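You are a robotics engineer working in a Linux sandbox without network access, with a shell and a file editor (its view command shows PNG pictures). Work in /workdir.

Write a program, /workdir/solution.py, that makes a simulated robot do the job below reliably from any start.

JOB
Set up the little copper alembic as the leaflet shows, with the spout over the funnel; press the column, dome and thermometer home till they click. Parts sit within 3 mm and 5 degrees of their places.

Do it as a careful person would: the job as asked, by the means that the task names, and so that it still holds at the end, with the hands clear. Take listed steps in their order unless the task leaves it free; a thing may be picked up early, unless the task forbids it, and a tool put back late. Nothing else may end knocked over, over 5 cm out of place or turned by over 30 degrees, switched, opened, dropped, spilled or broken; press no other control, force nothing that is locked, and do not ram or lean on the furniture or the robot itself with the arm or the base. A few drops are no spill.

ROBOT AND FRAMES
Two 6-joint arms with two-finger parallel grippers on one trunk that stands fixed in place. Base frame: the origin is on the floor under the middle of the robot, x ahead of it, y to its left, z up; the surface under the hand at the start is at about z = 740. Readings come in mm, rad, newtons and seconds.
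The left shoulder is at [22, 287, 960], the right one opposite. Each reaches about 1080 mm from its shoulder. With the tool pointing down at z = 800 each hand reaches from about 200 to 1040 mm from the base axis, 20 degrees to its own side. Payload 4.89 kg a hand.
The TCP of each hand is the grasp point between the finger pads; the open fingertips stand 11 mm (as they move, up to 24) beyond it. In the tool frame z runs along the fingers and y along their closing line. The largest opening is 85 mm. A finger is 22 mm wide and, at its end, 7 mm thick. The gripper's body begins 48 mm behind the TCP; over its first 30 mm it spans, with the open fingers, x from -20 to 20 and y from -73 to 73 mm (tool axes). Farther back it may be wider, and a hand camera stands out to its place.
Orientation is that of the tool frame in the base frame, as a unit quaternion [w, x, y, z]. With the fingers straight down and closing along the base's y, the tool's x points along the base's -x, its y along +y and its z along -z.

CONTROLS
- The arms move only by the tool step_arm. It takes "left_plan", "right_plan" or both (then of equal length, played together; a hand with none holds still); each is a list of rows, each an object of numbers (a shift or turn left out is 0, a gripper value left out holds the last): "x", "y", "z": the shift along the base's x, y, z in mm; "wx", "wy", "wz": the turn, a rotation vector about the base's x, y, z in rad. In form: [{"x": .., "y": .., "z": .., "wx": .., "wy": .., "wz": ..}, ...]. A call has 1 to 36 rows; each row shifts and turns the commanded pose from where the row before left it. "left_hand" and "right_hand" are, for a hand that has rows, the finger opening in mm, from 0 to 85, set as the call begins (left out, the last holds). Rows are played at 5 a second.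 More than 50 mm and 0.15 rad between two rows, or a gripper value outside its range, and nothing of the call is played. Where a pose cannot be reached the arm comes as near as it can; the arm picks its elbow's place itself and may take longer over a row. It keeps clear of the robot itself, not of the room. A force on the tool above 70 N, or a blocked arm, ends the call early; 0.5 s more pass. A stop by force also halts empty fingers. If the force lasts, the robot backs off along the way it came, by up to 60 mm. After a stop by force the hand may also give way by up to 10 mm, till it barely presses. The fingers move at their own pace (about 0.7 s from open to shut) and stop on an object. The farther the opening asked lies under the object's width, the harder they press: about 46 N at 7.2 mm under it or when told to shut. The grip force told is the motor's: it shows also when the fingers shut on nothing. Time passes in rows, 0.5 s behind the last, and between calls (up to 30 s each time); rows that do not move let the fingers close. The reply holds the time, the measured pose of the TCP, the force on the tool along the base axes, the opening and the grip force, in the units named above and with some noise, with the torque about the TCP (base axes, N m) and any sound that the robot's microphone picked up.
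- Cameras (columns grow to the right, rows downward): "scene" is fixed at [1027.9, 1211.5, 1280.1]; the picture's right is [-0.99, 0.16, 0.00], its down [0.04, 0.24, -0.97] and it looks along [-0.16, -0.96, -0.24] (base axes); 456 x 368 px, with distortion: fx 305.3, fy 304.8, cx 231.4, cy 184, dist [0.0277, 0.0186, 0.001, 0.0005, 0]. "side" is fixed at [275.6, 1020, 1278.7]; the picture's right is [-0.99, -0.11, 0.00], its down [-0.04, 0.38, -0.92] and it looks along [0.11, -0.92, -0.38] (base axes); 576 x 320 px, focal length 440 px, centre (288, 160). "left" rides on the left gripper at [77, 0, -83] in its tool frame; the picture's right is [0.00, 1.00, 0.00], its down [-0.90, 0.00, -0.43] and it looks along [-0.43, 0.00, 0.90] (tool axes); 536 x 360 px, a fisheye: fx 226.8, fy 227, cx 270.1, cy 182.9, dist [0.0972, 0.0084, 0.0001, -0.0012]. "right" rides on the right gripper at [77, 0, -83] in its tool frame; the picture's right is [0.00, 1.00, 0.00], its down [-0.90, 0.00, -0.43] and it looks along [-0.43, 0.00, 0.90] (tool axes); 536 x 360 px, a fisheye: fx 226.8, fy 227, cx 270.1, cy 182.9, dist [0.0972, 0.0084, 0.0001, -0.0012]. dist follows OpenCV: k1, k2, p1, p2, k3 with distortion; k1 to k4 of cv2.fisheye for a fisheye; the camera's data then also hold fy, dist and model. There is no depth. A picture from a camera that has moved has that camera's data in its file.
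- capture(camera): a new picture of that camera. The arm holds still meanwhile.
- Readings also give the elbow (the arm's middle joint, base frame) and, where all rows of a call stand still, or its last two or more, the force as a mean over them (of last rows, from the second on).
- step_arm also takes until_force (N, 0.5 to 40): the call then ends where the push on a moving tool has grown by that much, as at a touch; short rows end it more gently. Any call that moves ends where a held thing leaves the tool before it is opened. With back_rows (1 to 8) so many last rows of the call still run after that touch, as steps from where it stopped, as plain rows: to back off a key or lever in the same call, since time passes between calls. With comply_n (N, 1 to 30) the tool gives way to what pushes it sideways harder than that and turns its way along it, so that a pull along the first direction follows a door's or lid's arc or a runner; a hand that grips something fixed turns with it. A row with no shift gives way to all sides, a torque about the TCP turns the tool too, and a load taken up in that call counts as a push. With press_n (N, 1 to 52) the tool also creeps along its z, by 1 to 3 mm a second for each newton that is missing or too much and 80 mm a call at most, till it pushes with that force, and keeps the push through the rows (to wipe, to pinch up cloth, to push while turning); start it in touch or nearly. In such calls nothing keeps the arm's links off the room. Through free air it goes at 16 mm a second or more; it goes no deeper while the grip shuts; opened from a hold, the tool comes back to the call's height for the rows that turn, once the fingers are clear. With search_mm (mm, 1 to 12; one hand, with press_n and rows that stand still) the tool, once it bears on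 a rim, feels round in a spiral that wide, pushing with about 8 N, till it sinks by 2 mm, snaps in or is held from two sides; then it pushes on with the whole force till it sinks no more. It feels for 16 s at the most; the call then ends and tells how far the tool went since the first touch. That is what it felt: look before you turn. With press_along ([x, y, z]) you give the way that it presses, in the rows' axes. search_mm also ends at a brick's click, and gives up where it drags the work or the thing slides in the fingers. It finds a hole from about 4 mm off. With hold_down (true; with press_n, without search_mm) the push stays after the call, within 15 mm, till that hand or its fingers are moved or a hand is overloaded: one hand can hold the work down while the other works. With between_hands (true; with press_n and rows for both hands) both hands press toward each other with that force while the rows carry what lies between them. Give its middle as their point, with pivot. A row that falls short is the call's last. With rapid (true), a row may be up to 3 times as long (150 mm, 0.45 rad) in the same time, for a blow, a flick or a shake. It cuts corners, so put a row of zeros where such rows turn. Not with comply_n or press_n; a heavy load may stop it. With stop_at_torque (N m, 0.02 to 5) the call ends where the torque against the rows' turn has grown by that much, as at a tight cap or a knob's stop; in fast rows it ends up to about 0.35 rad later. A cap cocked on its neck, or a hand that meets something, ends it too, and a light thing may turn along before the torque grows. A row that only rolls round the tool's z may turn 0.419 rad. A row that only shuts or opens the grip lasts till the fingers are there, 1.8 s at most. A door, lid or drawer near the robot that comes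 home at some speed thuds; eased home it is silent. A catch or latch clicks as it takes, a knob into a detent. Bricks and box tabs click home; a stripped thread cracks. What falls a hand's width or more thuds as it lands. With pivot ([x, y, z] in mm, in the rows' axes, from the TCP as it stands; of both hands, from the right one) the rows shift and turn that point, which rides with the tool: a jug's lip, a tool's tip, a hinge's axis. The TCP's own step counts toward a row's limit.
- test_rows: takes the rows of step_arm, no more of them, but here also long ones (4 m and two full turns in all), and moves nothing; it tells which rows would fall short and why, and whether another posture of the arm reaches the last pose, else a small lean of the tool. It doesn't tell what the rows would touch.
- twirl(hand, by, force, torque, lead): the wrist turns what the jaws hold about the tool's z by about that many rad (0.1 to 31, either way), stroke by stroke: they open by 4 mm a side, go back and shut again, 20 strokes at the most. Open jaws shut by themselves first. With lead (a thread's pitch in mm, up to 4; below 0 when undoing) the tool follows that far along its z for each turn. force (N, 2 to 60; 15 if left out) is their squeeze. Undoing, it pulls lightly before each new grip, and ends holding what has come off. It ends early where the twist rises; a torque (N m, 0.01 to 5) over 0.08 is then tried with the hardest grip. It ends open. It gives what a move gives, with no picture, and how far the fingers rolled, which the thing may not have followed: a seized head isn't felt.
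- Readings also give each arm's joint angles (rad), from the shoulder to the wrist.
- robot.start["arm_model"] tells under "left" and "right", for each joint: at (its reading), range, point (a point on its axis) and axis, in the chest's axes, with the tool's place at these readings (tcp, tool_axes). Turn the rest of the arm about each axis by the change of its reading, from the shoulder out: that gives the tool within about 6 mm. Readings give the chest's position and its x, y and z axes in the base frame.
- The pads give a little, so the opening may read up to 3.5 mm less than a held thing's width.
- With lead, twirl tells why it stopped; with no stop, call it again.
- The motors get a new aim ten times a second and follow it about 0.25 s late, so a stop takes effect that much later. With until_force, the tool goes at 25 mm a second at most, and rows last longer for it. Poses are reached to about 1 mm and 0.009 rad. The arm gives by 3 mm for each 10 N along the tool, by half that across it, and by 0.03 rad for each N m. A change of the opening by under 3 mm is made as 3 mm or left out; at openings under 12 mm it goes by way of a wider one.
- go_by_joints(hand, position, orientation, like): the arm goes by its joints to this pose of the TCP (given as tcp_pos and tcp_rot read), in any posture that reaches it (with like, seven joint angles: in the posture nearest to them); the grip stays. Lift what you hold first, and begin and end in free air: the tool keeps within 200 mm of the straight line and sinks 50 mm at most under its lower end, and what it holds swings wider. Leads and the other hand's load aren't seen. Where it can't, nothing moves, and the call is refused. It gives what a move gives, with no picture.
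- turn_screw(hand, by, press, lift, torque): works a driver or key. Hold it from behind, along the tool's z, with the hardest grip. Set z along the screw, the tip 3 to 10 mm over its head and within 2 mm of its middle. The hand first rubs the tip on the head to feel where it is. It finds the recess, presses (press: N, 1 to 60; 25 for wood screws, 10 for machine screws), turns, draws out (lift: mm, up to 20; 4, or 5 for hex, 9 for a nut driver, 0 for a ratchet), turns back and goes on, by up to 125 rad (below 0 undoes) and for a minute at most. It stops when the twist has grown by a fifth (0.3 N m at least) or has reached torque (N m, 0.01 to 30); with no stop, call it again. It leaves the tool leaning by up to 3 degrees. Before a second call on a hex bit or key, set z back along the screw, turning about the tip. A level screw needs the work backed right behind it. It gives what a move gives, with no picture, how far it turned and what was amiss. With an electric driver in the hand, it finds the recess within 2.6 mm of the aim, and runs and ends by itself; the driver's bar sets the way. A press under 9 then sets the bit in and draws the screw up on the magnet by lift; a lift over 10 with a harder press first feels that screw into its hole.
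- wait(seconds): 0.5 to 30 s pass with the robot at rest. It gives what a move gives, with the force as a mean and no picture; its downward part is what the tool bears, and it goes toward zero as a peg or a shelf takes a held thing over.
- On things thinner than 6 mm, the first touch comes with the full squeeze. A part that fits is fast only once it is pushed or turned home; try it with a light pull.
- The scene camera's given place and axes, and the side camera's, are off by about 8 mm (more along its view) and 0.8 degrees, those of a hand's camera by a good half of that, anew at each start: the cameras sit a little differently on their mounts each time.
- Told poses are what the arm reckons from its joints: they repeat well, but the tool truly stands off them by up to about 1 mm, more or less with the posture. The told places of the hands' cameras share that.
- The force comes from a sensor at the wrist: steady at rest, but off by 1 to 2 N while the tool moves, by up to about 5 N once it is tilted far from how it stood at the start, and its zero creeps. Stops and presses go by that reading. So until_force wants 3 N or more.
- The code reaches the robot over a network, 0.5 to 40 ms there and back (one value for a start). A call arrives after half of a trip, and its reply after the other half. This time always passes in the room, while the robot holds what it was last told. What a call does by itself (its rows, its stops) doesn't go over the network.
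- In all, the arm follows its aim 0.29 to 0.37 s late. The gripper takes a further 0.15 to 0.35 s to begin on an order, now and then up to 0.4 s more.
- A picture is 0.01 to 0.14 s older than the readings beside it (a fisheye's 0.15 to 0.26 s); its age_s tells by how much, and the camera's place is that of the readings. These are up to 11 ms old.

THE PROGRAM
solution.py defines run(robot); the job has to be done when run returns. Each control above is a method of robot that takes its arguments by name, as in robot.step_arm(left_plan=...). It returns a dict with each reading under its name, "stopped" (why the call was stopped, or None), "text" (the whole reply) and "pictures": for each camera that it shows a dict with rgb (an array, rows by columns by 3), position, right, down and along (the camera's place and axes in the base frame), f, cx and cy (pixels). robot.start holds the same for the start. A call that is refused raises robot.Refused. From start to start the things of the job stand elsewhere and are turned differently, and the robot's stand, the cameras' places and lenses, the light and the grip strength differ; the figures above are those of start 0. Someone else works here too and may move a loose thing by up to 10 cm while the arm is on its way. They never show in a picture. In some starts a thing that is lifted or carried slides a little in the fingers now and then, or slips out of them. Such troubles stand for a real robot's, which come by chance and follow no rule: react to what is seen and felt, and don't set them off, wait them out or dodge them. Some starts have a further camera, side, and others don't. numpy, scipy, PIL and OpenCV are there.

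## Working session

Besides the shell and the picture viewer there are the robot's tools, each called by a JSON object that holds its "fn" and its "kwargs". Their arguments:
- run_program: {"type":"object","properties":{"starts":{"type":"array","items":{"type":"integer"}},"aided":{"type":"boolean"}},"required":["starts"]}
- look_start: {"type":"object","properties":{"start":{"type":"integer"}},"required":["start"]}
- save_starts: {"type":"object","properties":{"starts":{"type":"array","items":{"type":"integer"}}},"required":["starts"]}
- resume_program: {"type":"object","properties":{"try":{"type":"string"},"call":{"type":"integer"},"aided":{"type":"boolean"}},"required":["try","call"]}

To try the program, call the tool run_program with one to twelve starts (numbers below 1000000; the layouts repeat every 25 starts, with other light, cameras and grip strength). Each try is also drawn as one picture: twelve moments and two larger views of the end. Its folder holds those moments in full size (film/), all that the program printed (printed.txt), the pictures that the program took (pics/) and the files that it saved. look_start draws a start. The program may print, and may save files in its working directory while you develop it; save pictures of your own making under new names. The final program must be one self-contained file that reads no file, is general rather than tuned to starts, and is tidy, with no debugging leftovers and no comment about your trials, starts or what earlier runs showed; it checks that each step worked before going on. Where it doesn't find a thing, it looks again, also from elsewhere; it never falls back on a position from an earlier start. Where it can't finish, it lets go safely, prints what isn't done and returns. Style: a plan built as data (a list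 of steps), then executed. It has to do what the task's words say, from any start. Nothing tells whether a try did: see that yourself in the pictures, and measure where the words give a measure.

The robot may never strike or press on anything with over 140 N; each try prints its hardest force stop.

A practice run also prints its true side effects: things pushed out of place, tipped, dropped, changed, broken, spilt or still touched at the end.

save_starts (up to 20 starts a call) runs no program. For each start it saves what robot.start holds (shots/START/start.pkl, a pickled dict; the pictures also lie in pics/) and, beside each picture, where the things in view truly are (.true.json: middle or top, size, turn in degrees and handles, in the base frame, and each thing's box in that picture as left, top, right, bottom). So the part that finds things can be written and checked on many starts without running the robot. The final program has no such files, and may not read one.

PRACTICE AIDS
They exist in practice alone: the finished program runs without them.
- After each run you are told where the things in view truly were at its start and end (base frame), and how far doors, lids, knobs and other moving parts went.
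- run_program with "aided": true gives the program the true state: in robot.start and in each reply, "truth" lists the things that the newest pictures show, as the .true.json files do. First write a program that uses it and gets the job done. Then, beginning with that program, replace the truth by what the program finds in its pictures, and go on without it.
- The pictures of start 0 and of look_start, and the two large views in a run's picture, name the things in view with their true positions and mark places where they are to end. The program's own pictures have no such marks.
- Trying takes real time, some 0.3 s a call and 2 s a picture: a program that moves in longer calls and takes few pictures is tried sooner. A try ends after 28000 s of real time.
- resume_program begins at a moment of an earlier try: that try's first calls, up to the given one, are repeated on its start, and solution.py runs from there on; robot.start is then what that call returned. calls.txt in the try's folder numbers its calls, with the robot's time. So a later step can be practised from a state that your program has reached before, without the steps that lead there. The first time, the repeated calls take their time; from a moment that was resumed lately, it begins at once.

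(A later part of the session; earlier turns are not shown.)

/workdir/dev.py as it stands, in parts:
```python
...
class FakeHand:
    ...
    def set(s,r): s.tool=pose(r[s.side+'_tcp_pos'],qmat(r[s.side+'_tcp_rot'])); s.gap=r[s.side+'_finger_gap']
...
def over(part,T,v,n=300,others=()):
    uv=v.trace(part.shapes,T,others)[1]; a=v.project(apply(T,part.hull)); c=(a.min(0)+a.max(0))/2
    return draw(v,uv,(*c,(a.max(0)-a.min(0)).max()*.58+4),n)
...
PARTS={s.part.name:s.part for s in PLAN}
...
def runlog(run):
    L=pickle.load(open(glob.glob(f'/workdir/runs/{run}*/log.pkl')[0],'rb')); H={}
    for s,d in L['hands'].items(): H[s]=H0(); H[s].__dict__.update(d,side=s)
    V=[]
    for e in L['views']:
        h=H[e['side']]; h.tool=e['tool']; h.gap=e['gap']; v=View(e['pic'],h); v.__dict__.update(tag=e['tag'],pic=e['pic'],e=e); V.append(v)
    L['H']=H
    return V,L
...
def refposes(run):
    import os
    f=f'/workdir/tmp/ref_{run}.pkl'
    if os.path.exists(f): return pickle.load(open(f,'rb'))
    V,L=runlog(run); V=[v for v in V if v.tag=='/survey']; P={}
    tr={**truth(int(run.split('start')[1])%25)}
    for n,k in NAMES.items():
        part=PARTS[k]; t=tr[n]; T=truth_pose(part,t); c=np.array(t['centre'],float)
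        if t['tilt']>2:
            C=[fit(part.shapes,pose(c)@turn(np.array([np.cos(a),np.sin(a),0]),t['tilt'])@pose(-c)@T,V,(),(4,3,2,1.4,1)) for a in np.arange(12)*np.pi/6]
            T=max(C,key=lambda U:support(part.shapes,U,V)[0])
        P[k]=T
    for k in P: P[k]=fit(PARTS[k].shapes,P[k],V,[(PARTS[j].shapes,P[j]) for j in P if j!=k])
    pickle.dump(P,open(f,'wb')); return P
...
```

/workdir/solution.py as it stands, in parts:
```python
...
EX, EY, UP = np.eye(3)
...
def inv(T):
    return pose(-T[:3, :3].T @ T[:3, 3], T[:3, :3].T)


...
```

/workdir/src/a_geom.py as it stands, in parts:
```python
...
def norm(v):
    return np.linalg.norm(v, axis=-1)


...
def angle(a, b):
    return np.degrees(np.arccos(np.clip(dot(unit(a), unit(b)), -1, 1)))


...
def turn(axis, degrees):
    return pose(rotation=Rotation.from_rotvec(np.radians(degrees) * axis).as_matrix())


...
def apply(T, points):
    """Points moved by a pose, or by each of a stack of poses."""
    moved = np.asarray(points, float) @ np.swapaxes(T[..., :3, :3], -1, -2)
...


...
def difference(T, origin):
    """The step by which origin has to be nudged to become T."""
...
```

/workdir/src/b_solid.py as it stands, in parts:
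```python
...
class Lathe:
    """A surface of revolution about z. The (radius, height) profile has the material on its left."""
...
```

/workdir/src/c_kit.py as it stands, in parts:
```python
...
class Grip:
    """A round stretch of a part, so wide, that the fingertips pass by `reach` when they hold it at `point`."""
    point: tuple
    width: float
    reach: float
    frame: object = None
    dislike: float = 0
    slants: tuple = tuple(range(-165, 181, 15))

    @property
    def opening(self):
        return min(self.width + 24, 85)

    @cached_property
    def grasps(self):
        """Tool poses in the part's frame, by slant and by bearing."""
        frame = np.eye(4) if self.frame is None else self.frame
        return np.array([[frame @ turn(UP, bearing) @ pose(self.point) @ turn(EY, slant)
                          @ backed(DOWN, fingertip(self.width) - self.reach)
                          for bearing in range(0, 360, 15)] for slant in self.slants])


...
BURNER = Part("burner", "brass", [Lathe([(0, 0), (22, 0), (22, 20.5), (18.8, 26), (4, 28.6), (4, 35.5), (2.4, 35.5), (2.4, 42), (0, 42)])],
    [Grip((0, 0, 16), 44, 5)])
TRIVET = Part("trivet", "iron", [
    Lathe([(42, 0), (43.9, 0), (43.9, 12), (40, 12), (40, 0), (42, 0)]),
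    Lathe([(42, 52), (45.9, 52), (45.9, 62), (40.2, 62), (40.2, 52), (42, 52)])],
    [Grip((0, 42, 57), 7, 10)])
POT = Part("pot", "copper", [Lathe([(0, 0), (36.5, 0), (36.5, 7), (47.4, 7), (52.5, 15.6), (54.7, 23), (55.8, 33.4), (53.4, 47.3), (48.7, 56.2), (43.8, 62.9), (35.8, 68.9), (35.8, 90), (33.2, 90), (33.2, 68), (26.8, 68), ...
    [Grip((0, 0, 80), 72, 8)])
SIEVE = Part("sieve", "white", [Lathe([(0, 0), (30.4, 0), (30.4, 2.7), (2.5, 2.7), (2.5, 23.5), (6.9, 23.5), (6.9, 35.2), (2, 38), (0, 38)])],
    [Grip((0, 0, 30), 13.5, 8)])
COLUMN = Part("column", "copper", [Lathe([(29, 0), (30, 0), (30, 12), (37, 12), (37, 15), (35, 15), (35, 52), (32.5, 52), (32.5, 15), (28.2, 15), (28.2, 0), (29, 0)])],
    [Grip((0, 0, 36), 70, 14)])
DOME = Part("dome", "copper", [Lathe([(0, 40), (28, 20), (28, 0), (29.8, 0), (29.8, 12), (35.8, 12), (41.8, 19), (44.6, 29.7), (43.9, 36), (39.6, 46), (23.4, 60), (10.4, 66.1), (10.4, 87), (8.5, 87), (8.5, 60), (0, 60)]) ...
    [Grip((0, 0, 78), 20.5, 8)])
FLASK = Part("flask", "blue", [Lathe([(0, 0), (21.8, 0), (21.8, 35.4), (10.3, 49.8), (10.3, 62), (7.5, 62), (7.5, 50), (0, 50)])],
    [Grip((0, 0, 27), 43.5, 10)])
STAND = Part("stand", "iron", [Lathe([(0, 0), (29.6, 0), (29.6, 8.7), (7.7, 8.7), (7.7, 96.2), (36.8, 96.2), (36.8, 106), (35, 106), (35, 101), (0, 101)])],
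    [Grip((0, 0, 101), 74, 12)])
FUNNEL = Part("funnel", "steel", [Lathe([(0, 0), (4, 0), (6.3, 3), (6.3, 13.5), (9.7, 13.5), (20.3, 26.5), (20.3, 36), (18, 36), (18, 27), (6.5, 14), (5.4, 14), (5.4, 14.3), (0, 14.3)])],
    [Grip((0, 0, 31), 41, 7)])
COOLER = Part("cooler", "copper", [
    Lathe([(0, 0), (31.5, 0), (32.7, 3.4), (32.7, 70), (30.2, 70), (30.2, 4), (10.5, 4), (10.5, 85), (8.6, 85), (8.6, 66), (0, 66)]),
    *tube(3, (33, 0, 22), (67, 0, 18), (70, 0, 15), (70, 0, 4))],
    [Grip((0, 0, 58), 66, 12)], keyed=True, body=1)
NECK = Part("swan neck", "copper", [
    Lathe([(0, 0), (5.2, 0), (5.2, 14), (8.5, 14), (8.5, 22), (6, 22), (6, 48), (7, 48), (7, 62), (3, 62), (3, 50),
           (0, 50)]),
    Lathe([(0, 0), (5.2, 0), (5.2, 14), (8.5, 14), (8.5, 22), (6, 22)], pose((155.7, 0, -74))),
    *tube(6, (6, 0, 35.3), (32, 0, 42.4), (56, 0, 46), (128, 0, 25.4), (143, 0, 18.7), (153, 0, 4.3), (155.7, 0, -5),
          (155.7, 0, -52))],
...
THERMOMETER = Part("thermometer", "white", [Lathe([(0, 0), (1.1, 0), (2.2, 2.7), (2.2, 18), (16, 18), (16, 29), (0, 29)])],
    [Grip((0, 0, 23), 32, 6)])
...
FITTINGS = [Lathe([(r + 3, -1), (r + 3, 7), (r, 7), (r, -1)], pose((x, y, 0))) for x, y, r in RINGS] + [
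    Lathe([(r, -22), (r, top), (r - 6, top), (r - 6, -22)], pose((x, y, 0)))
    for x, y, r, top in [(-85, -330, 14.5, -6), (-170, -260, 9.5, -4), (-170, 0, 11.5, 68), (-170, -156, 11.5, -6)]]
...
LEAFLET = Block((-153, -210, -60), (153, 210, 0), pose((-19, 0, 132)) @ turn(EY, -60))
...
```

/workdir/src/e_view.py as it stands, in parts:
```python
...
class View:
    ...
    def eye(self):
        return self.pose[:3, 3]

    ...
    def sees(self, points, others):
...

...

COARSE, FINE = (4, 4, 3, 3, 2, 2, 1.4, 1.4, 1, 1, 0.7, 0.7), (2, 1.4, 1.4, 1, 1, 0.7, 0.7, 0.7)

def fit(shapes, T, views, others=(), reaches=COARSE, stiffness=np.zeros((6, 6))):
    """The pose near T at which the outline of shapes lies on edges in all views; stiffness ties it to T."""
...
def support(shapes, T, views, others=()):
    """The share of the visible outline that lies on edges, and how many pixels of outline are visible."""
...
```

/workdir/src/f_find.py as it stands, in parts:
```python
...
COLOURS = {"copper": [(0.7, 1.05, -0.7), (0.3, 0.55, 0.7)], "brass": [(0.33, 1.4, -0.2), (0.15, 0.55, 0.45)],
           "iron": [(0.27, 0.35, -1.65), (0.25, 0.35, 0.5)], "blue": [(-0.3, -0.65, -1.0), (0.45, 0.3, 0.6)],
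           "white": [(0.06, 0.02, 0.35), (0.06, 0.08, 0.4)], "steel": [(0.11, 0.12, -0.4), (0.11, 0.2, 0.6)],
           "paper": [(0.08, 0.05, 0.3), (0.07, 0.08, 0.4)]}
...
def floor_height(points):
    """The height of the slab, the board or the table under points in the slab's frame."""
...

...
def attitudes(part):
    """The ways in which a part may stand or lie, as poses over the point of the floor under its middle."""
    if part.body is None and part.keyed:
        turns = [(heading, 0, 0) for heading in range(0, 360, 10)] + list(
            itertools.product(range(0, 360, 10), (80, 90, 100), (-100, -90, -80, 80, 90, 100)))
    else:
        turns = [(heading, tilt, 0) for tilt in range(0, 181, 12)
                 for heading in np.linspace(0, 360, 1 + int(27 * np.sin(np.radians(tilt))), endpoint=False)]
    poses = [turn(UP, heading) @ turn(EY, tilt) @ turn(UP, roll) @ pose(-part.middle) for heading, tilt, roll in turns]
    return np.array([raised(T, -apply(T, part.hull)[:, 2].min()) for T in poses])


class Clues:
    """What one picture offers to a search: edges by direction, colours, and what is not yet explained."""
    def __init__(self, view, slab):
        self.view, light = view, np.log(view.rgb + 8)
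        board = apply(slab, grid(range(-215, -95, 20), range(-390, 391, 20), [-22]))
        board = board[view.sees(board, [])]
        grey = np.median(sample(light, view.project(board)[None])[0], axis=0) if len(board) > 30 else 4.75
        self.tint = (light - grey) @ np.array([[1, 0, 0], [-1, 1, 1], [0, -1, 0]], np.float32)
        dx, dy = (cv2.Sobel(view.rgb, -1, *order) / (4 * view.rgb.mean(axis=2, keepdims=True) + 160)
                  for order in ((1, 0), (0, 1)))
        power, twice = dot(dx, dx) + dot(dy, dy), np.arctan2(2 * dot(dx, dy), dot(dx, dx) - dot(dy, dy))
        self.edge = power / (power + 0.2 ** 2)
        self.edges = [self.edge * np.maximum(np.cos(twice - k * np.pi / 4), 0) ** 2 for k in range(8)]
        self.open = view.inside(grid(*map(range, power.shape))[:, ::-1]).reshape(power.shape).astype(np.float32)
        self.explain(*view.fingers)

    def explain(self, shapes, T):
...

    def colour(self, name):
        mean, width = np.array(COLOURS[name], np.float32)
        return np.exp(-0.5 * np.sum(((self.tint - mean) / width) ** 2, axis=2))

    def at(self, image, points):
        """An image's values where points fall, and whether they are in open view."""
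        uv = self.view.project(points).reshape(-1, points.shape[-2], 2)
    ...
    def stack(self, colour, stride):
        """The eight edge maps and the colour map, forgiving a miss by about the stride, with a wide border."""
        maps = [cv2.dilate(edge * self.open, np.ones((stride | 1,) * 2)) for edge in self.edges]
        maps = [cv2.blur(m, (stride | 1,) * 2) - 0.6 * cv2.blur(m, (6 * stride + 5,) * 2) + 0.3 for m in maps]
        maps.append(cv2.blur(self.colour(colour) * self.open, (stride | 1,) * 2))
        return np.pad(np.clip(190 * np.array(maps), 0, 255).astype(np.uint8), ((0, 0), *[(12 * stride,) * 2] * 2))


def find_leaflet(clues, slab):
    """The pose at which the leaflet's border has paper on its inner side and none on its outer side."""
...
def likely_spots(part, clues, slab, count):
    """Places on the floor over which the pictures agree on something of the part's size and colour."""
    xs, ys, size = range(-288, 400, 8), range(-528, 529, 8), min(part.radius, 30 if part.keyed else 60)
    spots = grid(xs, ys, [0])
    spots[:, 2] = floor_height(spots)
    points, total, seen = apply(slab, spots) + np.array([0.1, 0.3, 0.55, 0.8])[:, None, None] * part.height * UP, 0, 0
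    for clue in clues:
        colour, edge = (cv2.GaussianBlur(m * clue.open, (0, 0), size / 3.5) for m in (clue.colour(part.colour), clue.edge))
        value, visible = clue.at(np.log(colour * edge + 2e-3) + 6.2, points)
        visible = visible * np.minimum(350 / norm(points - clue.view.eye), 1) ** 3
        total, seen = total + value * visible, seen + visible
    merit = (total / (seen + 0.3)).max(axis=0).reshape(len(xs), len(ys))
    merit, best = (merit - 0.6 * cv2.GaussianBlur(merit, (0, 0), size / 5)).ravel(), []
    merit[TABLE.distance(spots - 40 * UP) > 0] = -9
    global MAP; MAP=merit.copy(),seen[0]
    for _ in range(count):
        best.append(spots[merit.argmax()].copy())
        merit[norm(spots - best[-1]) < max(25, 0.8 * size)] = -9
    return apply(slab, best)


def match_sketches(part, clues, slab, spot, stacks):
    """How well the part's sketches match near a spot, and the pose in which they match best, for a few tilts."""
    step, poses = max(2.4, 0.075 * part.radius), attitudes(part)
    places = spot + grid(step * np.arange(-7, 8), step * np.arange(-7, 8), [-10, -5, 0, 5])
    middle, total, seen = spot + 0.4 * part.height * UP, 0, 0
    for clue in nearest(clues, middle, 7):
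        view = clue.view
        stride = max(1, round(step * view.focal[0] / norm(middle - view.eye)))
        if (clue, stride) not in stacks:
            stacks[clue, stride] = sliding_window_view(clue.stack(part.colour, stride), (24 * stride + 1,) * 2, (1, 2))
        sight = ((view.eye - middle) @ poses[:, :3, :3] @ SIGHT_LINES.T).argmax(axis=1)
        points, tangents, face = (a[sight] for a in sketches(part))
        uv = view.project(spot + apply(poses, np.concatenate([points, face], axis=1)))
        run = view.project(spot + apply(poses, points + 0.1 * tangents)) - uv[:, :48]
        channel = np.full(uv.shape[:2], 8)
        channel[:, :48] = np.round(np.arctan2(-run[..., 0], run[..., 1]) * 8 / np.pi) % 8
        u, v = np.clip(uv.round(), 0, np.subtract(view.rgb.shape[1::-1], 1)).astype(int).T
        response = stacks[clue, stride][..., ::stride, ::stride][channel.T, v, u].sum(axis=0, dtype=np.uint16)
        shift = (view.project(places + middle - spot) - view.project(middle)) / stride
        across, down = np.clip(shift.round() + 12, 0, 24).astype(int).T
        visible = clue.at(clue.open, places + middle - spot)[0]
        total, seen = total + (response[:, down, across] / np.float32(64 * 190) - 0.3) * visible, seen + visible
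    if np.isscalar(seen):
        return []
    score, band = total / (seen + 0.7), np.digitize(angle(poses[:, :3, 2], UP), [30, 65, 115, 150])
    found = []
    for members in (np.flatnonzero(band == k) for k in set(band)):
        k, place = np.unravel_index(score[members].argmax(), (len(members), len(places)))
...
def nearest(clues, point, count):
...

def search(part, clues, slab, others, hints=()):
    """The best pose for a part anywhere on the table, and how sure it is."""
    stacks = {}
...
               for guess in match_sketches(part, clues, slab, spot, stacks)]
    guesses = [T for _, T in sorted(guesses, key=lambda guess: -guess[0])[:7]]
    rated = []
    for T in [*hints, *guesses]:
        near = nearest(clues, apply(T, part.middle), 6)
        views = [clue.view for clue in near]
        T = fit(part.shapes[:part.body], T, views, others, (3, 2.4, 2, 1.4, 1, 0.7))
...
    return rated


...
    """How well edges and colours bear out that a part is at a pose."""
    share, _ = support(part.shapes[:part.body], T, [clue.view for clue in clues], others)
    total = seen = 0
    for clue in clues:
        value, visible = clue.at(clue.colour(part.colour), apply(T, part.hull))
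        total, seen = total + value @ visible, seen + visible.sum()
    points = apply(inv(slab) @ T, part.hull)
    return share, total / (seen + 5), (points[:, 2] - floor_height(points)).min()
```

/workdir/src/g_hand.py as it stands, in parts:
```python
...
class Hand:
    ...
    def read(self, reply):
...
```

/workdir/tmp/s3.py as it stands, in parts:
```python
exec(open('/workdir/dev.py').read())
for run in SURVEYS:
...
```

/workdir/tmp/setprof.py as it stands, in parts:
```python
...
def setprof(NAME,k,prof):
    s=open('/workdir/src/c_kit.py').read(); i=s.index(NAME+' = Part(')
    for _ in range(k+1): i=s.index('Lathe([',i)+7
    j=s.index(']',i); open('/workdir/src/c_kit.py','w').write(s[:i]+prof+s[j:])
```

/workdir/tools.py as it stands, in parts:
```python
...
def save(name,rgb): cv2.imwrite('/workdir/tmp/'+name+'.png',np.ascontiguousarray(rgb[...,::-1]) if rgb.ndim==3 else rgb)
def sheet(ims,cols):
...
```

```bash
cd /workdir && python - <<'E'
s=open('/workdir/src/f_find.py').read()
s=s.replace("min(part.radius, 30 if part.keyed else 60)","part.radius if part.round else 30")
s=s.replace("    global MAP; MAP=merit.copy(),seen[0]\n","")
s=s.replace("    if part.body is None and part.keyed:","    if not part.round:")
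s=s.replace("step * np.arange(-7, 8), step * np.arange(-7, 8)","*[step * np.arange(-9, 10)] * 2").replace("12 * stride","14 * stride").replace("24 * stride","28 * stride").replace("+ 12, 0, 24)","+ 14, 0, 28)")
a=s.index("def search(")
s=s[:a]+'''def search(part, clues, slab, others, hints=()):
    """The best pose for a part anywhere on the table, with its likeness."""
    stacks, tried, rated = {}, [], [(0, None)]
    guesses = [guess for spot in likely_spots(part, clues, slab, 18)
               for guess in match_sketches(part, clues, slab, spot, stacks)]
    for _, T in sorted(guesses, key=lambda guess: -guess[0] - 0.02 * (guess[1][2, 2] > 0.85)):
        if len(tried) < 10 and all(norm(apply(T, part.middle) - apply(U, part.middle)) > 0.3 * part.radius
                                   or angle(T[:3, 2], U[:3, 2]) > 20 for U in tried):
            tried.append(T)
    for T in [*hints, *tried]:
        near = nearest(clues, apply(T, part.middle), 6)
        views = [clue.view for clue in near]
        T = fit(part.shapes[:part.body], T, views, others, ROUGH if part.round else (7, 7, 5, 5) + ROUGH)
        if part.keyed and part.round:
            T = max((T @ turn(UP, spin) for spin in range(0, 360, 6)),
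                    key=lambda U: likeness(part, U, near, slab, others))
        rated.append((likeness(part, T, near, slab, others), T))
    global RATED; RATED=rated[1:]
    return max(rated, key=lambda entry: entry[0])


def likeness(part, T, clues, slab, others):
    """How well edges and colours bear out that a part is at a pose, and how well it would rest there."""
    share, _ = support(part.shapes, T, [clue.view for clue in clues], others)
    points, total, seen = apply(T, part.hull), 0, 0
    for clue in clues:
        value, visible = clue.at(clue.colour(part.colour), points)
        total, seen = total + value @ visible, seen + visible.sum()
    points = apply(inv(slab), points)
    gap = (points[:, 2] - floor_height(points)).min()
    return share * min(total / (seen + 5) / 0.25, 1) - 0.02 * np.clip(abs(gap) - 2.5, 0, 10)
'''
s=s.replace('''    def colour(self, name):
        mean, width = np.array(COLOURS[name], np.float32)
        return np.exp(-0.5 * np.sum(((self.tint - mean) / width) ** 2, axis=2))
''','''    def colour(self, name):
        if name not in self.colours:
            mean, width = np.array(COLOURS[name], np.float32)
            self.colours[name] = np.exp(-0.5 * np.sum(((self.tint - mean) / width) ** 2, axis=2))
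        return self.colours[name]
''').replace("self.view, light = view, np.log(view.rgb + 8)","self.view, self.colours, light = view, {}, np.log(view.rgb + 8)")
open('/workdir/src/f_find.py','w').write(s)
s=open('/workdir/src/c_kit.py').read()
s=s.replace('''    @cached_property
    def skin(self):''','''    @property
    def round(self):
        return not self.keyed or self.body is not None

    @cached_property
    def skin(self):''')
open('/workdir/src/c_kit.py','w').write(s)
s=open('/workdir/src/e_view.py').read()
s=s.replace("COARSE, FINE = (4, 4, 3, 3, 2, 2, 1.4, 1.4, 1, 1, 0.7, 0.7), (2, 1.4, 1.4, 1, 1, 0.7, 0.7, 0.7)","ROUGH, FINE = (4, 3, 2.4, 2, 1.4, 1.4, 1, 0.7), (2, 1.4, 1.4, 1, 1, 0.7, 0.7, 0.7)\nCOARSE = (4, 4, 3, 3, 2) + FINE")
open('/workdir/src/e_view.py','w').write(s)
E
cat > tmp/s1.py <<'E'
exec(open('/workdir/dev.py').read())
ORDER=[POT,DOME,COLUMN,COOLER,TRIVET,STAND,FLASK,BURNER,NECK,SIEVE,THERMOMETER,FUNNEL]
for run in sys.argv[1:]:
    V,L=runlog(run); V=[v for v in V if v.tag=='/survey']; P=refposes(run); slab=L['slab']; t0=time.time()
    C=[Clues(v,slab) for v in V]; LF=find_leaflet(C,slab)[0]; others=[([LEAFLET],LF),(FITTINGS[4:],slab)]
    for c in C: c.explain([LEAFLET],LF)
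    for part in ORDER:
        R=P[part.name]; m=apply(R,part.middle)
        sp=likely_spots(part,C,slab,18); d=norm((np.array(sp)-m)[:,:2]); t1=time.time()
        search(part,C,slab,others); out=RATED; lab=['*' if norm(apply(T,part.middle)-m)<4 and angle(T[:3,2],R[:3,2])<9 and (not part.keyed or angle(T[:3,0],R[:3,0])<9) else '+' if norm(apply(T,part.middle)-m)<25 else '-' for q,T in out]
        s=''
        for l in '*+-':
            Q=[(q,k) for k,((q,T),a) in enumerate(zip(out,lab)) if a==l]
            s+=(lambda q,k:f'{l}{lab.index(l)}:{q*100:.0f}'.ljust(6))(*max(Q)) if Q else ' '*6
        print(part.name[:6].ljust(6),run[9:],f'{d.argmin():2d} {d.min():2.0f}',s,'BAD' if lab[np.argmax([q for q,T in out])]!='*' else '   ',flush=True)
        others.append((part.shapes,R))
        for c in C: c.explain(part.shapes,R)
E
cat > tmp/s1.sh <<'E'
export OMP_NUM_THREADS=1 OPENBLAS_NUM_THREADS=1
echo "$@" | tr ' ' '\n' | xargs -P2 -n1 python tmp/s1.py | sort -s -k1,1 | paste - - - 
E
time sh tmp/s1.sh $(for n in 26 27 28 30 32 34 35 37 38 44 49; do echo 010_start$n; done)
```

```text
burner 26  0  2 *0:74 +1:38 -5:13     	burner 27  1  6 *0:74 +1:44 -4:15     	burner 28  1  7 *0:75 +1:47 -6:18     
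burner 30  1  3 *0:71 +1:42           	burner 32  0 11 *0:73 +1:47 -3:13     	burner 34  1  1 *0:67 +1:34 -3:3      
burner 35  0  6 *0:65 +1:45           	burner 37  1  1 *0:73 +1:46 -6:12     	burner 38  1 10 *0:75 +1:41 -9:2      
burner 44  2 13 *0:74 +1:45 -7:16     	burner 49  0 13 *0:64 +1:46           	column 26  0 17 *0:69 +1:52           
column 27  1 19 *0:71 +1:49           	column 28  2 19 *0:67 +1:48 -8:35     	column 30  1 17 *0:64 +1:40 -3:15     
column 32  0 15 *0:67 +1:47 -3:23     	column 34  0 17 *0:67 +1:47 -9:29     	column 35  1 18 *0:60 +1:38 -3:30     
column 37  1 19 *0:65 +1:45 -3:39     	column 38  1 18 *0:65 +1:42 -3:37     	column 44  1 17 *0:70 +1:47 -9:36     
column 49  2 12 *0:59 +1:47 -2:35     	cooler 26  4 22       +0:62 -6:45  BAD	cooler 27  1 21       +0:61 -2:26  BAD
cooler 28  7 23       +0:64 -3:54  BAD	cooler 30  0  8 *1:61 +0:40 -4:53     	cooler 32  0 21 *1:69 +0:50 -3:54     
cooler 34 10 15 *0:62 +1:45 -2:44     	cooler 35  0 16 *0:66 +1:49 -5:53     	cooler 37  4 13       +0:67 -2:29  BAD
cooler 38  0 15 *1:64 +0:45 -2:39     	cooler 44  0 18       +0:65 -2:50  BAD	cooler 49  0 12 *0:62 +1:42 -2:49     
dome   26  1  7 *0:69 +1:45 -6:42     	dome   27  1  8 *0:69 +1:23 -8:29     	dome   28  0  1 *0:71 +1:24 -8:24     
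dome   30  2  8 *0:66 +1:28 -6:17     	dome   32  1 20 *0:65 +2:22 -1:30     	dome   34  0 11 *0:72 +1:20 -2:29     
dome   35  2 11 *0:68 +1:16 -3:26     	dome   37  0  7 *0:71 +1:28 -2:44     	dome   38  1 17 *0:67 +1:27 -3:30     
dome   44  3 16 *0:69 +1:24 -5:39     	dome   49  2 11 *0:64 +1:28 -5:30     	flask  26  0  2 *0:73 +2:34 -1:35     
flask  27  0  7 *0:73 +2:34 -1:16     	flask  28  0  6 *0:73 +3:39 -1:44     	flask  30  0 10 *0:72 +1:39 -8:29     
flask  32  0  7 *0:71 +1:38           	flask  34  0  5 *0:70 +1:42 -4:25     	flask  35  0  6 *0:73 +1:37           
flask  37  0  8 *0:74 +1:40           	flask  38  0  5 *0:63 +2:36 -1:35     	flask  44  0  2 *0:74 +1:35 -2:17     
flask  49  0  3 *0:67 +1:41 -7:31     	funnel 26  0  7 *0:70 +4:46 -1:41     	funnel 27  0  5 *0:63 +2:51 -1:33     
funnel 28  0  9 *0:68 +5:44 -1:37     	funnel 30  0 11 *0:63 +7:40 -1:38     	funnel 32  0  1 *0:61 +4:47 -1:33     
funnel 34  1 11 *4:56       -0:36     	funnel 35  0  1 *0:54 +3:46 -1:43     	funnel 37  0  4 *0:68 +3:52 -1:39     
funnel 38  0  8 *1:57 +9:28 -0:34     	funnel 44 13  8 *2:64 +8:35 -0:44     	funnel 49  0  9 *0:57 +3:44 -1:37     
pot    26  0  4 *0:68 +1:25 -9:34     	pot    27  2 26 *0:67 +1:25 -7:46     	pot    28  0 11 *0:69 +1:30 -9:43     
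pot    30  2 25 *0:59 +1:29 -9:9      	pot    32  3 26 *0:59 +1:26 -5:45     	pot    34  4 21 *0:67 +1:33 -7:32     
pot    35  1 10 *0:64 +1:14 -3:50     	pot    37  3 23 *0:66 +2:24 -1:30     	pot    38  0 18 *0:66 +1:16 -5:22     
pot    44  0 22 *0:70 +1:32 -9:26     	pot    49  1 24 *0:56 +1:21 -8:30     	sieve  26  0  8 *0:71       -1:40     
sieve  27  0  4 *0:73 +2:42 -1:39     	sieve  28  0  3 *0:75 +2:43           	sieve  30  1 16 *0:70 +2:36 -1:43     
sieve  32  0  6 *0:71 +5:43 -1:53     	sieve  34  0  9 *0:70 +1:50 -8:22     	sieve  35  0 13 *0:69 +6:25 -1:37     
sieve  37  0  3 *0:74 +7:21 -1:48     	sieve  38  0  6 *0:65 +2:40 -1:53     	sieve  44  0  5 *0:73 +2:25 -1:53     
sieve  49  1  7 *0:62 +1:39 -3:36     	stand  26  0  6 *0:67 +1:43 -4:19     	stand  27  0  8 *0:65 +1:41 -2:22     
stand  28  0  3 *0:66 +1:32 -3:36     	stand  30  0 10 *0:65 +1:34 -5:32     	stand  32  0  9 *0:68 +1:35 -3:28     
stand  34  0 22 *0:62 +1:36 -2:25     	stand  35  0 22 *0:62 +1:42 -2:18     	stand  37  0 25 *0:66 +1:44 -3:26     
stand  38  0  6 *0:66 +1:43 -4:21     	stand  44  0 17 *0:63 +1:34 -2:28     	stand  49  0  5 *0:60 +1:38 -2:30     
swan n 26  3  9 *1:63       -0:35     	swan n 27  3  8 *0:63       -1:52     	swan n 28  4  9 *0:64       -1:54     
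swan n 30  5  9 *0:60       -1:44     	swan n 32  4 15 *0:64       -1:45     	swan n 34  4  7 *0:60       -1:44     
swan n 35  3  8 *0:62       -1:40     	swan n 37 13  7 *0:61       -1:41     	swan n 38  9 11 *0:60       -1:43     
swan n 44  2  8 *0:57       -1:54     	swan n 49  4  7 *0:56       -1:50     	thermo 26  8  6 *0:62 +5:50 -1:31     
thermo 27  2 13 *0:55 +3:32 -1:30     	thermo 28  2 15 *0:71 +1:55 -6:43     	thermo 30  0 11 *0:61 +1:53 -4:14     
thermo 32  0  4 *0:66 +1:47 -2:31     	thermo 34 10 10 *0:60 +4:36 -1:16     	thermo 35  0 13       +4:42 -0:36  BAD
thermo 37  0  4 *3:70 +4:58 -0:37     	thermo 38  2 13 *3:58       -0:33     	thermo 44  1  5 *0:61 +1:53 -2:28     
thermo 49  0  6 *0:66 +1:49 -2:44     	trivet 26  4 15 *0:66 +1:55 -7:23     	trivet 27  3 28 *0:70 +1:53 -9:16     
trivet 28  2 24 *0:67 +1:52 -3:30     	trivet 30  1 26 *0:64 +1:50 -3:30     	trivet 32  6 24 *0:67 +1:56 -2:36     
trivet 34  4 29 *0:68 +1:48 -9:7      	trivet 35  3 20 *0:59 +1:48 -2:14     	trivet 37  1 28 *0:66 +1:44 -5:7      
trivet 38  2 21 *0:64 +1:47 -2:15     	trivet 44  3 23 *0:70 +1:54 -5:25     	trivet 49  1 27 *0:63 +1:47 -3:33     
real	7m50.227s
user	14m40.660s
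sys	0m16.520s
```

```bash
cd /workdir && cat > tmp/v2.py <<'E'
exec(open('/workdir/dev.py').read())
ims=[]
for run,name in [('010_start35','thermometer'),('010_start27','cooler'),('010_start28','cooler')]:
    V,L=runlog(run); P=refposes(run); part=PARTS[name]; m=apply(P[name],part.middle)
    print(apply(inv(L['slab']),m))
    W=sorted([v for v in V if v.sees(m[None],[])[0]],key=lambda v:norm(m-v.eye))[:6]
    ims+=[over(part,P[name],v,190) for v in W]+[np.zeros((190,190,3),np.uint8)]*(6-len(W))
save('a',sheet(ims,6))
E
rm -f tmp/a.png; python tmp/v2.py
```

```text
[-236.14 -268.5   -16.73]
[  60.1  -379.14   20.5 ]
[  70.03 -394.2    19.47]
```

View /workdir/tmp/a.png

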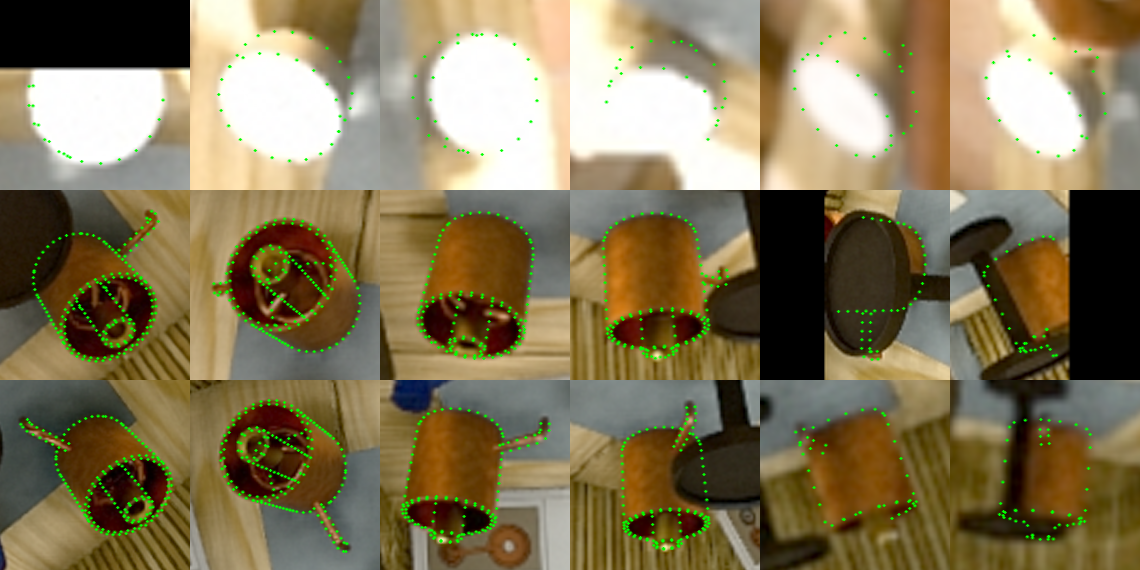

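```bash
cd /workdir && python - <<'E'
s=open('/workdir/src/f_find.py').read()
s=s.replace("self.tint = (light - grey) @ np.array([[1, 0, 0], [-1, 1, 1], [0, -1, 0]], np.float32)","self.tint = np.minimum((light - grey) @ np.float32([[1, 0, 0], [-1, 1, 1], [0, -1, 0]]), np.float32([9, 9, 0.5]))")
s=s.replace('''        if part.keyed and part.round:
            T = max((T @ turn(UP, spin) for spin in range(0, 360, 6)),
                    key=lambda U: likeness(part, U, near, slab, others))
        rated.append((likeness(part, T, near, slab, others), T))
    global RATED; RATED=rated[1:]
    return max(rated, key=lambda entry: entry[0])
''','''        rated.append((likeness(part, T, near, slab, others), T))
    global RATED; RATED=rated[1:]
    merit, T = max(rated, key=lambda entry: entry[0])
    if T is not None and part.body:
        views, others = [c.view for c in nearest(clues, T[:3, 3], 6)], [(part.shapes[:part.body], T), *others]
        spins = [T @ turn(UP, spin) for spin in range(0, 360, 3)]
        shares, lengths = np.transpose([support(part.shapes[part.body:], U, views, others) for U in spins])
        T = spins[np.argmax((shares - 0.25) * lengths)]
    return merit, T
''')
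s=s.replace("share, _ = support(part.shapes, T, [clue","share, _ = support(part.shapes[:part.body], T, [clue")
s=s.replace("    points, total, seen = apply(T, part.hull), 0, 0\n","    points, total, seen = apply(T, part.core), 0, 0\n")
s=s.replace("-apply(T, part.hull)[:, 2].min()","-apply(T, part.core)[:, 2].min()")
open('/workdir/src/f_find.py','w').write(s)
s=open('/workdir/src/c_kit.py').read()
s=s.replace("(30.2, 4), (10.5, 4), (10.5, 85), (8.6, 85), (8.6, 66), (0, 66)]),","(30.2, 4), (0, 4)]),\n    Lathe([(0, 64), (10.5, 64), (10.5, 85), (8.6, 85), (8.6, 66), (0, 66)]),").replace("body=1)","body=2)")
a=s.index("    @cached_property\n    def middle"); b=s.index("    @cached_property\n    def height")
s=s[:a]+'''    @cached_property
    def core(self):
        return np.concatenate([shape.skin(6) for shape in self.shapes[:self.body]])

    @cached_property
    def middle(self):
        return (self.core.min(axis=0) + self.core.max(axis=0)) / 2

    @cached_property
    def radius(self):
        return norm(self.core - self.middle).max()

'''+s[b:]
open('/workdir/src/c_kit.py','w').write(s)
s=open('/workdir/tmp/s1.py').read()
s=s.replace("search(part,C,slab,others); out=RATED;","best=search(part,C,slab,others); out=[best if q==best[0] else (q,T) for q,T in RATED];")
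s=s.replace("        R=P[part.name]; m=apply(R,part.middle)\n","""        R=P[part.name]; m=apply(R,part.middle)
        if os.environ.get('ONLY') and part.name[:4] not in os.environ['ONLY']:
            others.append((part.shapes,R)); [c.explain(part.shapes,R) for c in C]; continue
""").replace("ORDER=","import os\nORDER=")
open('/workdir/tmp/s1.py','w').write(s)
E
time ONLY=cool,ther,siev sh tmp/s1.sh $(for n in 26 27 28 30 32 34 35 37 38 44 49; do echo 010_start$n; done)
```

```text
cooler 26  4 22 *0:63 +1:44 -5:26     	cooler 27  1 21 *1:62 +0:45 -2:23     	cooler 28  7 23 *1:65 +0:48 -2:52     
cooler 30  0  8 *1:62 +0:42 -4:49     	cooler 32  0 21 *0:68 +1:51 -4:35     	cooler 34 10 15       +0:62 -2:25  BAD
cooler 35  0 16 *0:66 +1:49 -4:34     	cooler 37  4 13 *0:67 +1:48 -2:27     	cooler 38  0 15 *0:64 +1:46 -6:26     
cooler 44  0 18 *0:66 +1:47 -3:40     	cooler 49  0 12 *0:65 +1:48 -2:48     	sieve  26  0  8 *0:71       -1:40     
sieve  27  0  4 *0:73 +2:42 -1:44     	sieve  28  0  3 *0:75 +2:43 -6:12     	sieve  30  1 16 *0:70 +2:36 -1:51     
sieve  32  0  6 *0:71 +5:33 -1:53     	sieve  34  0  9 *0:70 +1:50 -6:22     	sieve  35  0 13 *0:69 +7:25 -1:46     
sieve  37  0  3 *0:74 +6:21 -1:52     	sieve  38  0  6 *0:65 +2:40 -1:53     	sieve  44  0  5 *0:73 +1:26 -6:40     
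sieve  49  1  7 *0:61 +1:36 -4:36     	thermo 26  3  7 *0:62 +2:54 -1:20     	thermo 27  2 13 *0:55 +1:32 -2:32     
thermo 28  0  7 *0:71 +2:59 -9:12     	thermo 30  0 11 *0:61 +1:53 -2:20     	thermo 32  0  4 *0:67 +1:47 -2:34     
thermo 34 12 10 *0:60 +4:36 -1:22     	thermo 35  1 13 *3:65       -0:38     	thermo 37  0  4 *1:69 +4:57 -0:37     
thermo 38  3 13 *3:58       -0:33     	thermo 44  1  5 *0:61 +1:51 -3:38     	thermo 49  0  6 *0:66 +1:49 -3:49     
real	1m39.745s
user	2m55.362s
sys	0m5.383s
```

```bash
cd /workdir && cat > tmp/v3.py <<'E'
exec(open('/workdir/dev.py').read())
ims=[]
for run in ('009_start0','008'):
  V,L=runlog(run); seen=set()
  for v in V:
    if not v.e['held']: continue
    name,H=v.e['held']; part=PARTS[name]; T=v.tool@H
    A=np.kron(np.eye(2),v.tool[:3,:3]); K=A@np.diag([.3,30,.3,3e4,1e3,3e4])@A.T
    U=fit(part.shapes,T,[v],(),COARSE,K); d=difference(inv(v.tool)@U,H)*[1,1,1,57,57,57]
    if (name,1) not in seen or run=='009_start0': print(run[:3],name.ljust(12),d.round(1),np.round(support(part.shapes,T,[v]),2),np.round(support(part.shapes,U,[v]),2))
    if name not in seen and run=='009_start0': ims.append(over(part,U,v,260))
    if name in seen: seen.add((name,1))
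    seen.add(name)
save('a',sheet(ims,4))
E
rm -f tmp/a.png; python tmp/v3.py
```

```text
009 burner       [-0.1  0.2  0.6  0.2 -0.  -0. ] [  0.63 318.5 ] [  0.68 308.  ]
009 burner       [ 0.1  0.1  0.5  0.1  0.8 -0. ] [  0.63 318.5 ] [  0.66 304.5 ]
009 burner       [ 0.3  0.1  0.3 -0.   1.4  0. ] [  0.6 315. ] [  0.64 311.5 ]
009 trivet       [-0.7 -0.3 -0.1 -0.2 -0.2 -0. ] [   0.57 1021.65] [   0.74 1036.88]
009 trivet       [-0.9 -0.2  0.1 -0.3 -0.3 -0. ] [   0.59 1036.88] [   0.74 1028.65]
009 trivet       [-0.4 -0.2 -0.4 -0.1  0.1  0. ] [   0.55 1036.88] [   0.67 1039.15]
009 pot          [-0.2  0.1  0.   0.1 -0.3 -0. ] [  0.6 931. ] [  0.62 933.1 ]
009 pot          [-0.2  0.1  0.   0.1 -0.2 -0. ] [  0.61 928.55] [  0.62 936.6 ]
009 pot          [-0.2  0.1 -0.   0.1 -0.2 -0. ] [  0.61 928.55] [  0.61 926.1 ]
009 sieve        [-0.1 -0.1  1.2 -0.   0.9  0. ] [  0.62 290.5 ] [  0.65 290.5 ]
009 sieve        [ 0.1 -0.   0.7 -0.   0.6  0. ] [  0.63 290.5 ] [  0.64 290.5 ]
009 sieve        [-1.9  0.1  2.5 -0.  -0.  -0. ] [  0.37 290.5 ] [  0.43 287.  ]
009 column       [-0.4  0.1 -0.2 -0.1 -0.4 -0. ] [  0.59 843.5 ] [  0.64 828.1 ]
009 column       [-0.5  0.1 -0.  -0.2 -0.7 -0. ] [  0.59 843.5 ] [  0.62 835.28]
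009 column       [ 0.5  0.  -3.8  0.1  0.5 -0. ] [  0.39 833.  ] [  0.45 764.05]
009 dome         [-0.2  0.1  0.5  0.2  0.3  0. ] [  0.62 308.  ] [  0.65 311.5 ]
009 dome         [-0.4  0.1  0.4  0.2  0.1  0. ] [  0.61 308.  ] [  0.65 311.5 ]
009 dome         [ 0.6  0.2 -3.4  0.2  0.6 -0. ] [  0.34 308.  ] [  0.63 295.05]
009 flask        [-1.   0.1 -0.   0.  -0.8  0. ] [  0.64 401.8 ] [  0.73 398.3 ]
009 flask        [-1.2  0.   0.1  0.  -0.9  0. ] [  0.59 401.8 ] [  0.7 398.3]
009 flask        [-0.5 -0.  -0.2  0.1 -0.5  0. ] [  0.56 401.8 ] [  0.61 398.3 ]
009 stand        [ 0.   0.   0.   0.   0.1 -0. ] [  0.57 687.4 ] [  0.57 687.4 ]
009 stand        [ 1.9  0.1 -0.5  0.   1.  -0. ] [  0.53 687.4 ] [  0.51 708.4 ]
009 stand        [ 1.9  0.  -0.6  0.   0.9 -0. ] [  0.47 694.4 ] [  0.5 708.4]
009 funnel       [ 0.2  0.   0.3  0.   0.9 -0. ] [  0.65 343.7 ] [  0.67 338.8 ]
009 funnel       [ 0.4  0.  -0.2 -0.   0.8  0. ] [  0.66 343.7 ] [  0.68 338.81]
009 funnel       [-0.1  0.1  0.6  0.2  0.6 -0. ] [  0.62 343.7 ] [  0.65 340.03]
009 cooler       [ 0.7 -0.2 -0.4  0.1  0.2  0.1] [  0.64 936.25] [  0.66 932.75]
009 cooler       [ 0.9 -0.1 -0.5  0.   0.3 -0. ] [  0.61 936.25] [  0.65 932.75]
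009 cooler       [ 0.  -0.1 -0.1  0.  -0.1  0.1] [  0.65 936.25] [  0.66 932.75]
009 swan neck    [ 1.   0.1 -0.1  0.3  0.7  0.1] [  0.54 356.65] [  0.66 363.65]
009 swan neck    [ 1.1 -0.  -0.2  0.3  0.6  0.1] [  0.53 353.15] [  0.64 363.65]
009 swan neck    [ 0.8  0.  -0.   0.3  0.4  0.1] [  0.56 356.65] [  0.64 356.65]
009 thermometer  [ 1.   0.1  2.5  0.1 -0.1  0. ] [  0.22 125.83] [  0.61 124.6 ]
009 thermometer  [ 1.1  0.1  2.4  0.1 -0.2  0. ] [  0.22 125.83] [  0.65 124.6 ]
009 thermometer  [ 1.3  0.   2.2  0.  -0.2  0. ] [  0.19 125.83] [  0.62 119.88]
008 burner       [-0.1  0.1  0.9  0.1  1.3 -0. ] [  0.64 297.5 ] [  0.7 311.5]
008 burner       [ 0.   0.1  0.8 -0.   1.3 -0. ] [  0.62 297.5 ] [  0.66 308.  ]
008 trivet       [-0.7  0.2  1.  -0.  -0.1  0. ] [   0.58 1052.1 ] [   0.74 1036.88]
008 trivet       [-0.7  0.2  1.1 -0.1 -0.1  0. ] [   0.55 1048.6 ] [   0.74 1029.88]
008 pot          [ 0.   0.2 -1.7  0.2  0.   0. ] [  0.47 934.32] [  0.62 946.23]
008 pot          [ 0.1  0.2 -1.7  0.2  0.   0. ] [  0.46 934.32] [  0.62 949.73]
008 sieve        [ 1.1  0.  -2.8 -0.  -0.4 -0. ] [  0.52 294.  ] [  0.61 297.5 ]
008 sieve        [ 0.8 -0.1 -2.1 -0.1 -0.2 -0. ] [  0.55 290.5 ] [  0.61 294.  ]
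008 column       [-0.5  0.   1.1 -0.  -0.4 -0. ] [  0.58 818.48] [  0.64 841.22]
008 column       [-0.7  0.   1.2 -0.1 -0.8 -0. ] [  0.56 818.48] [  0.61 843.68]
```

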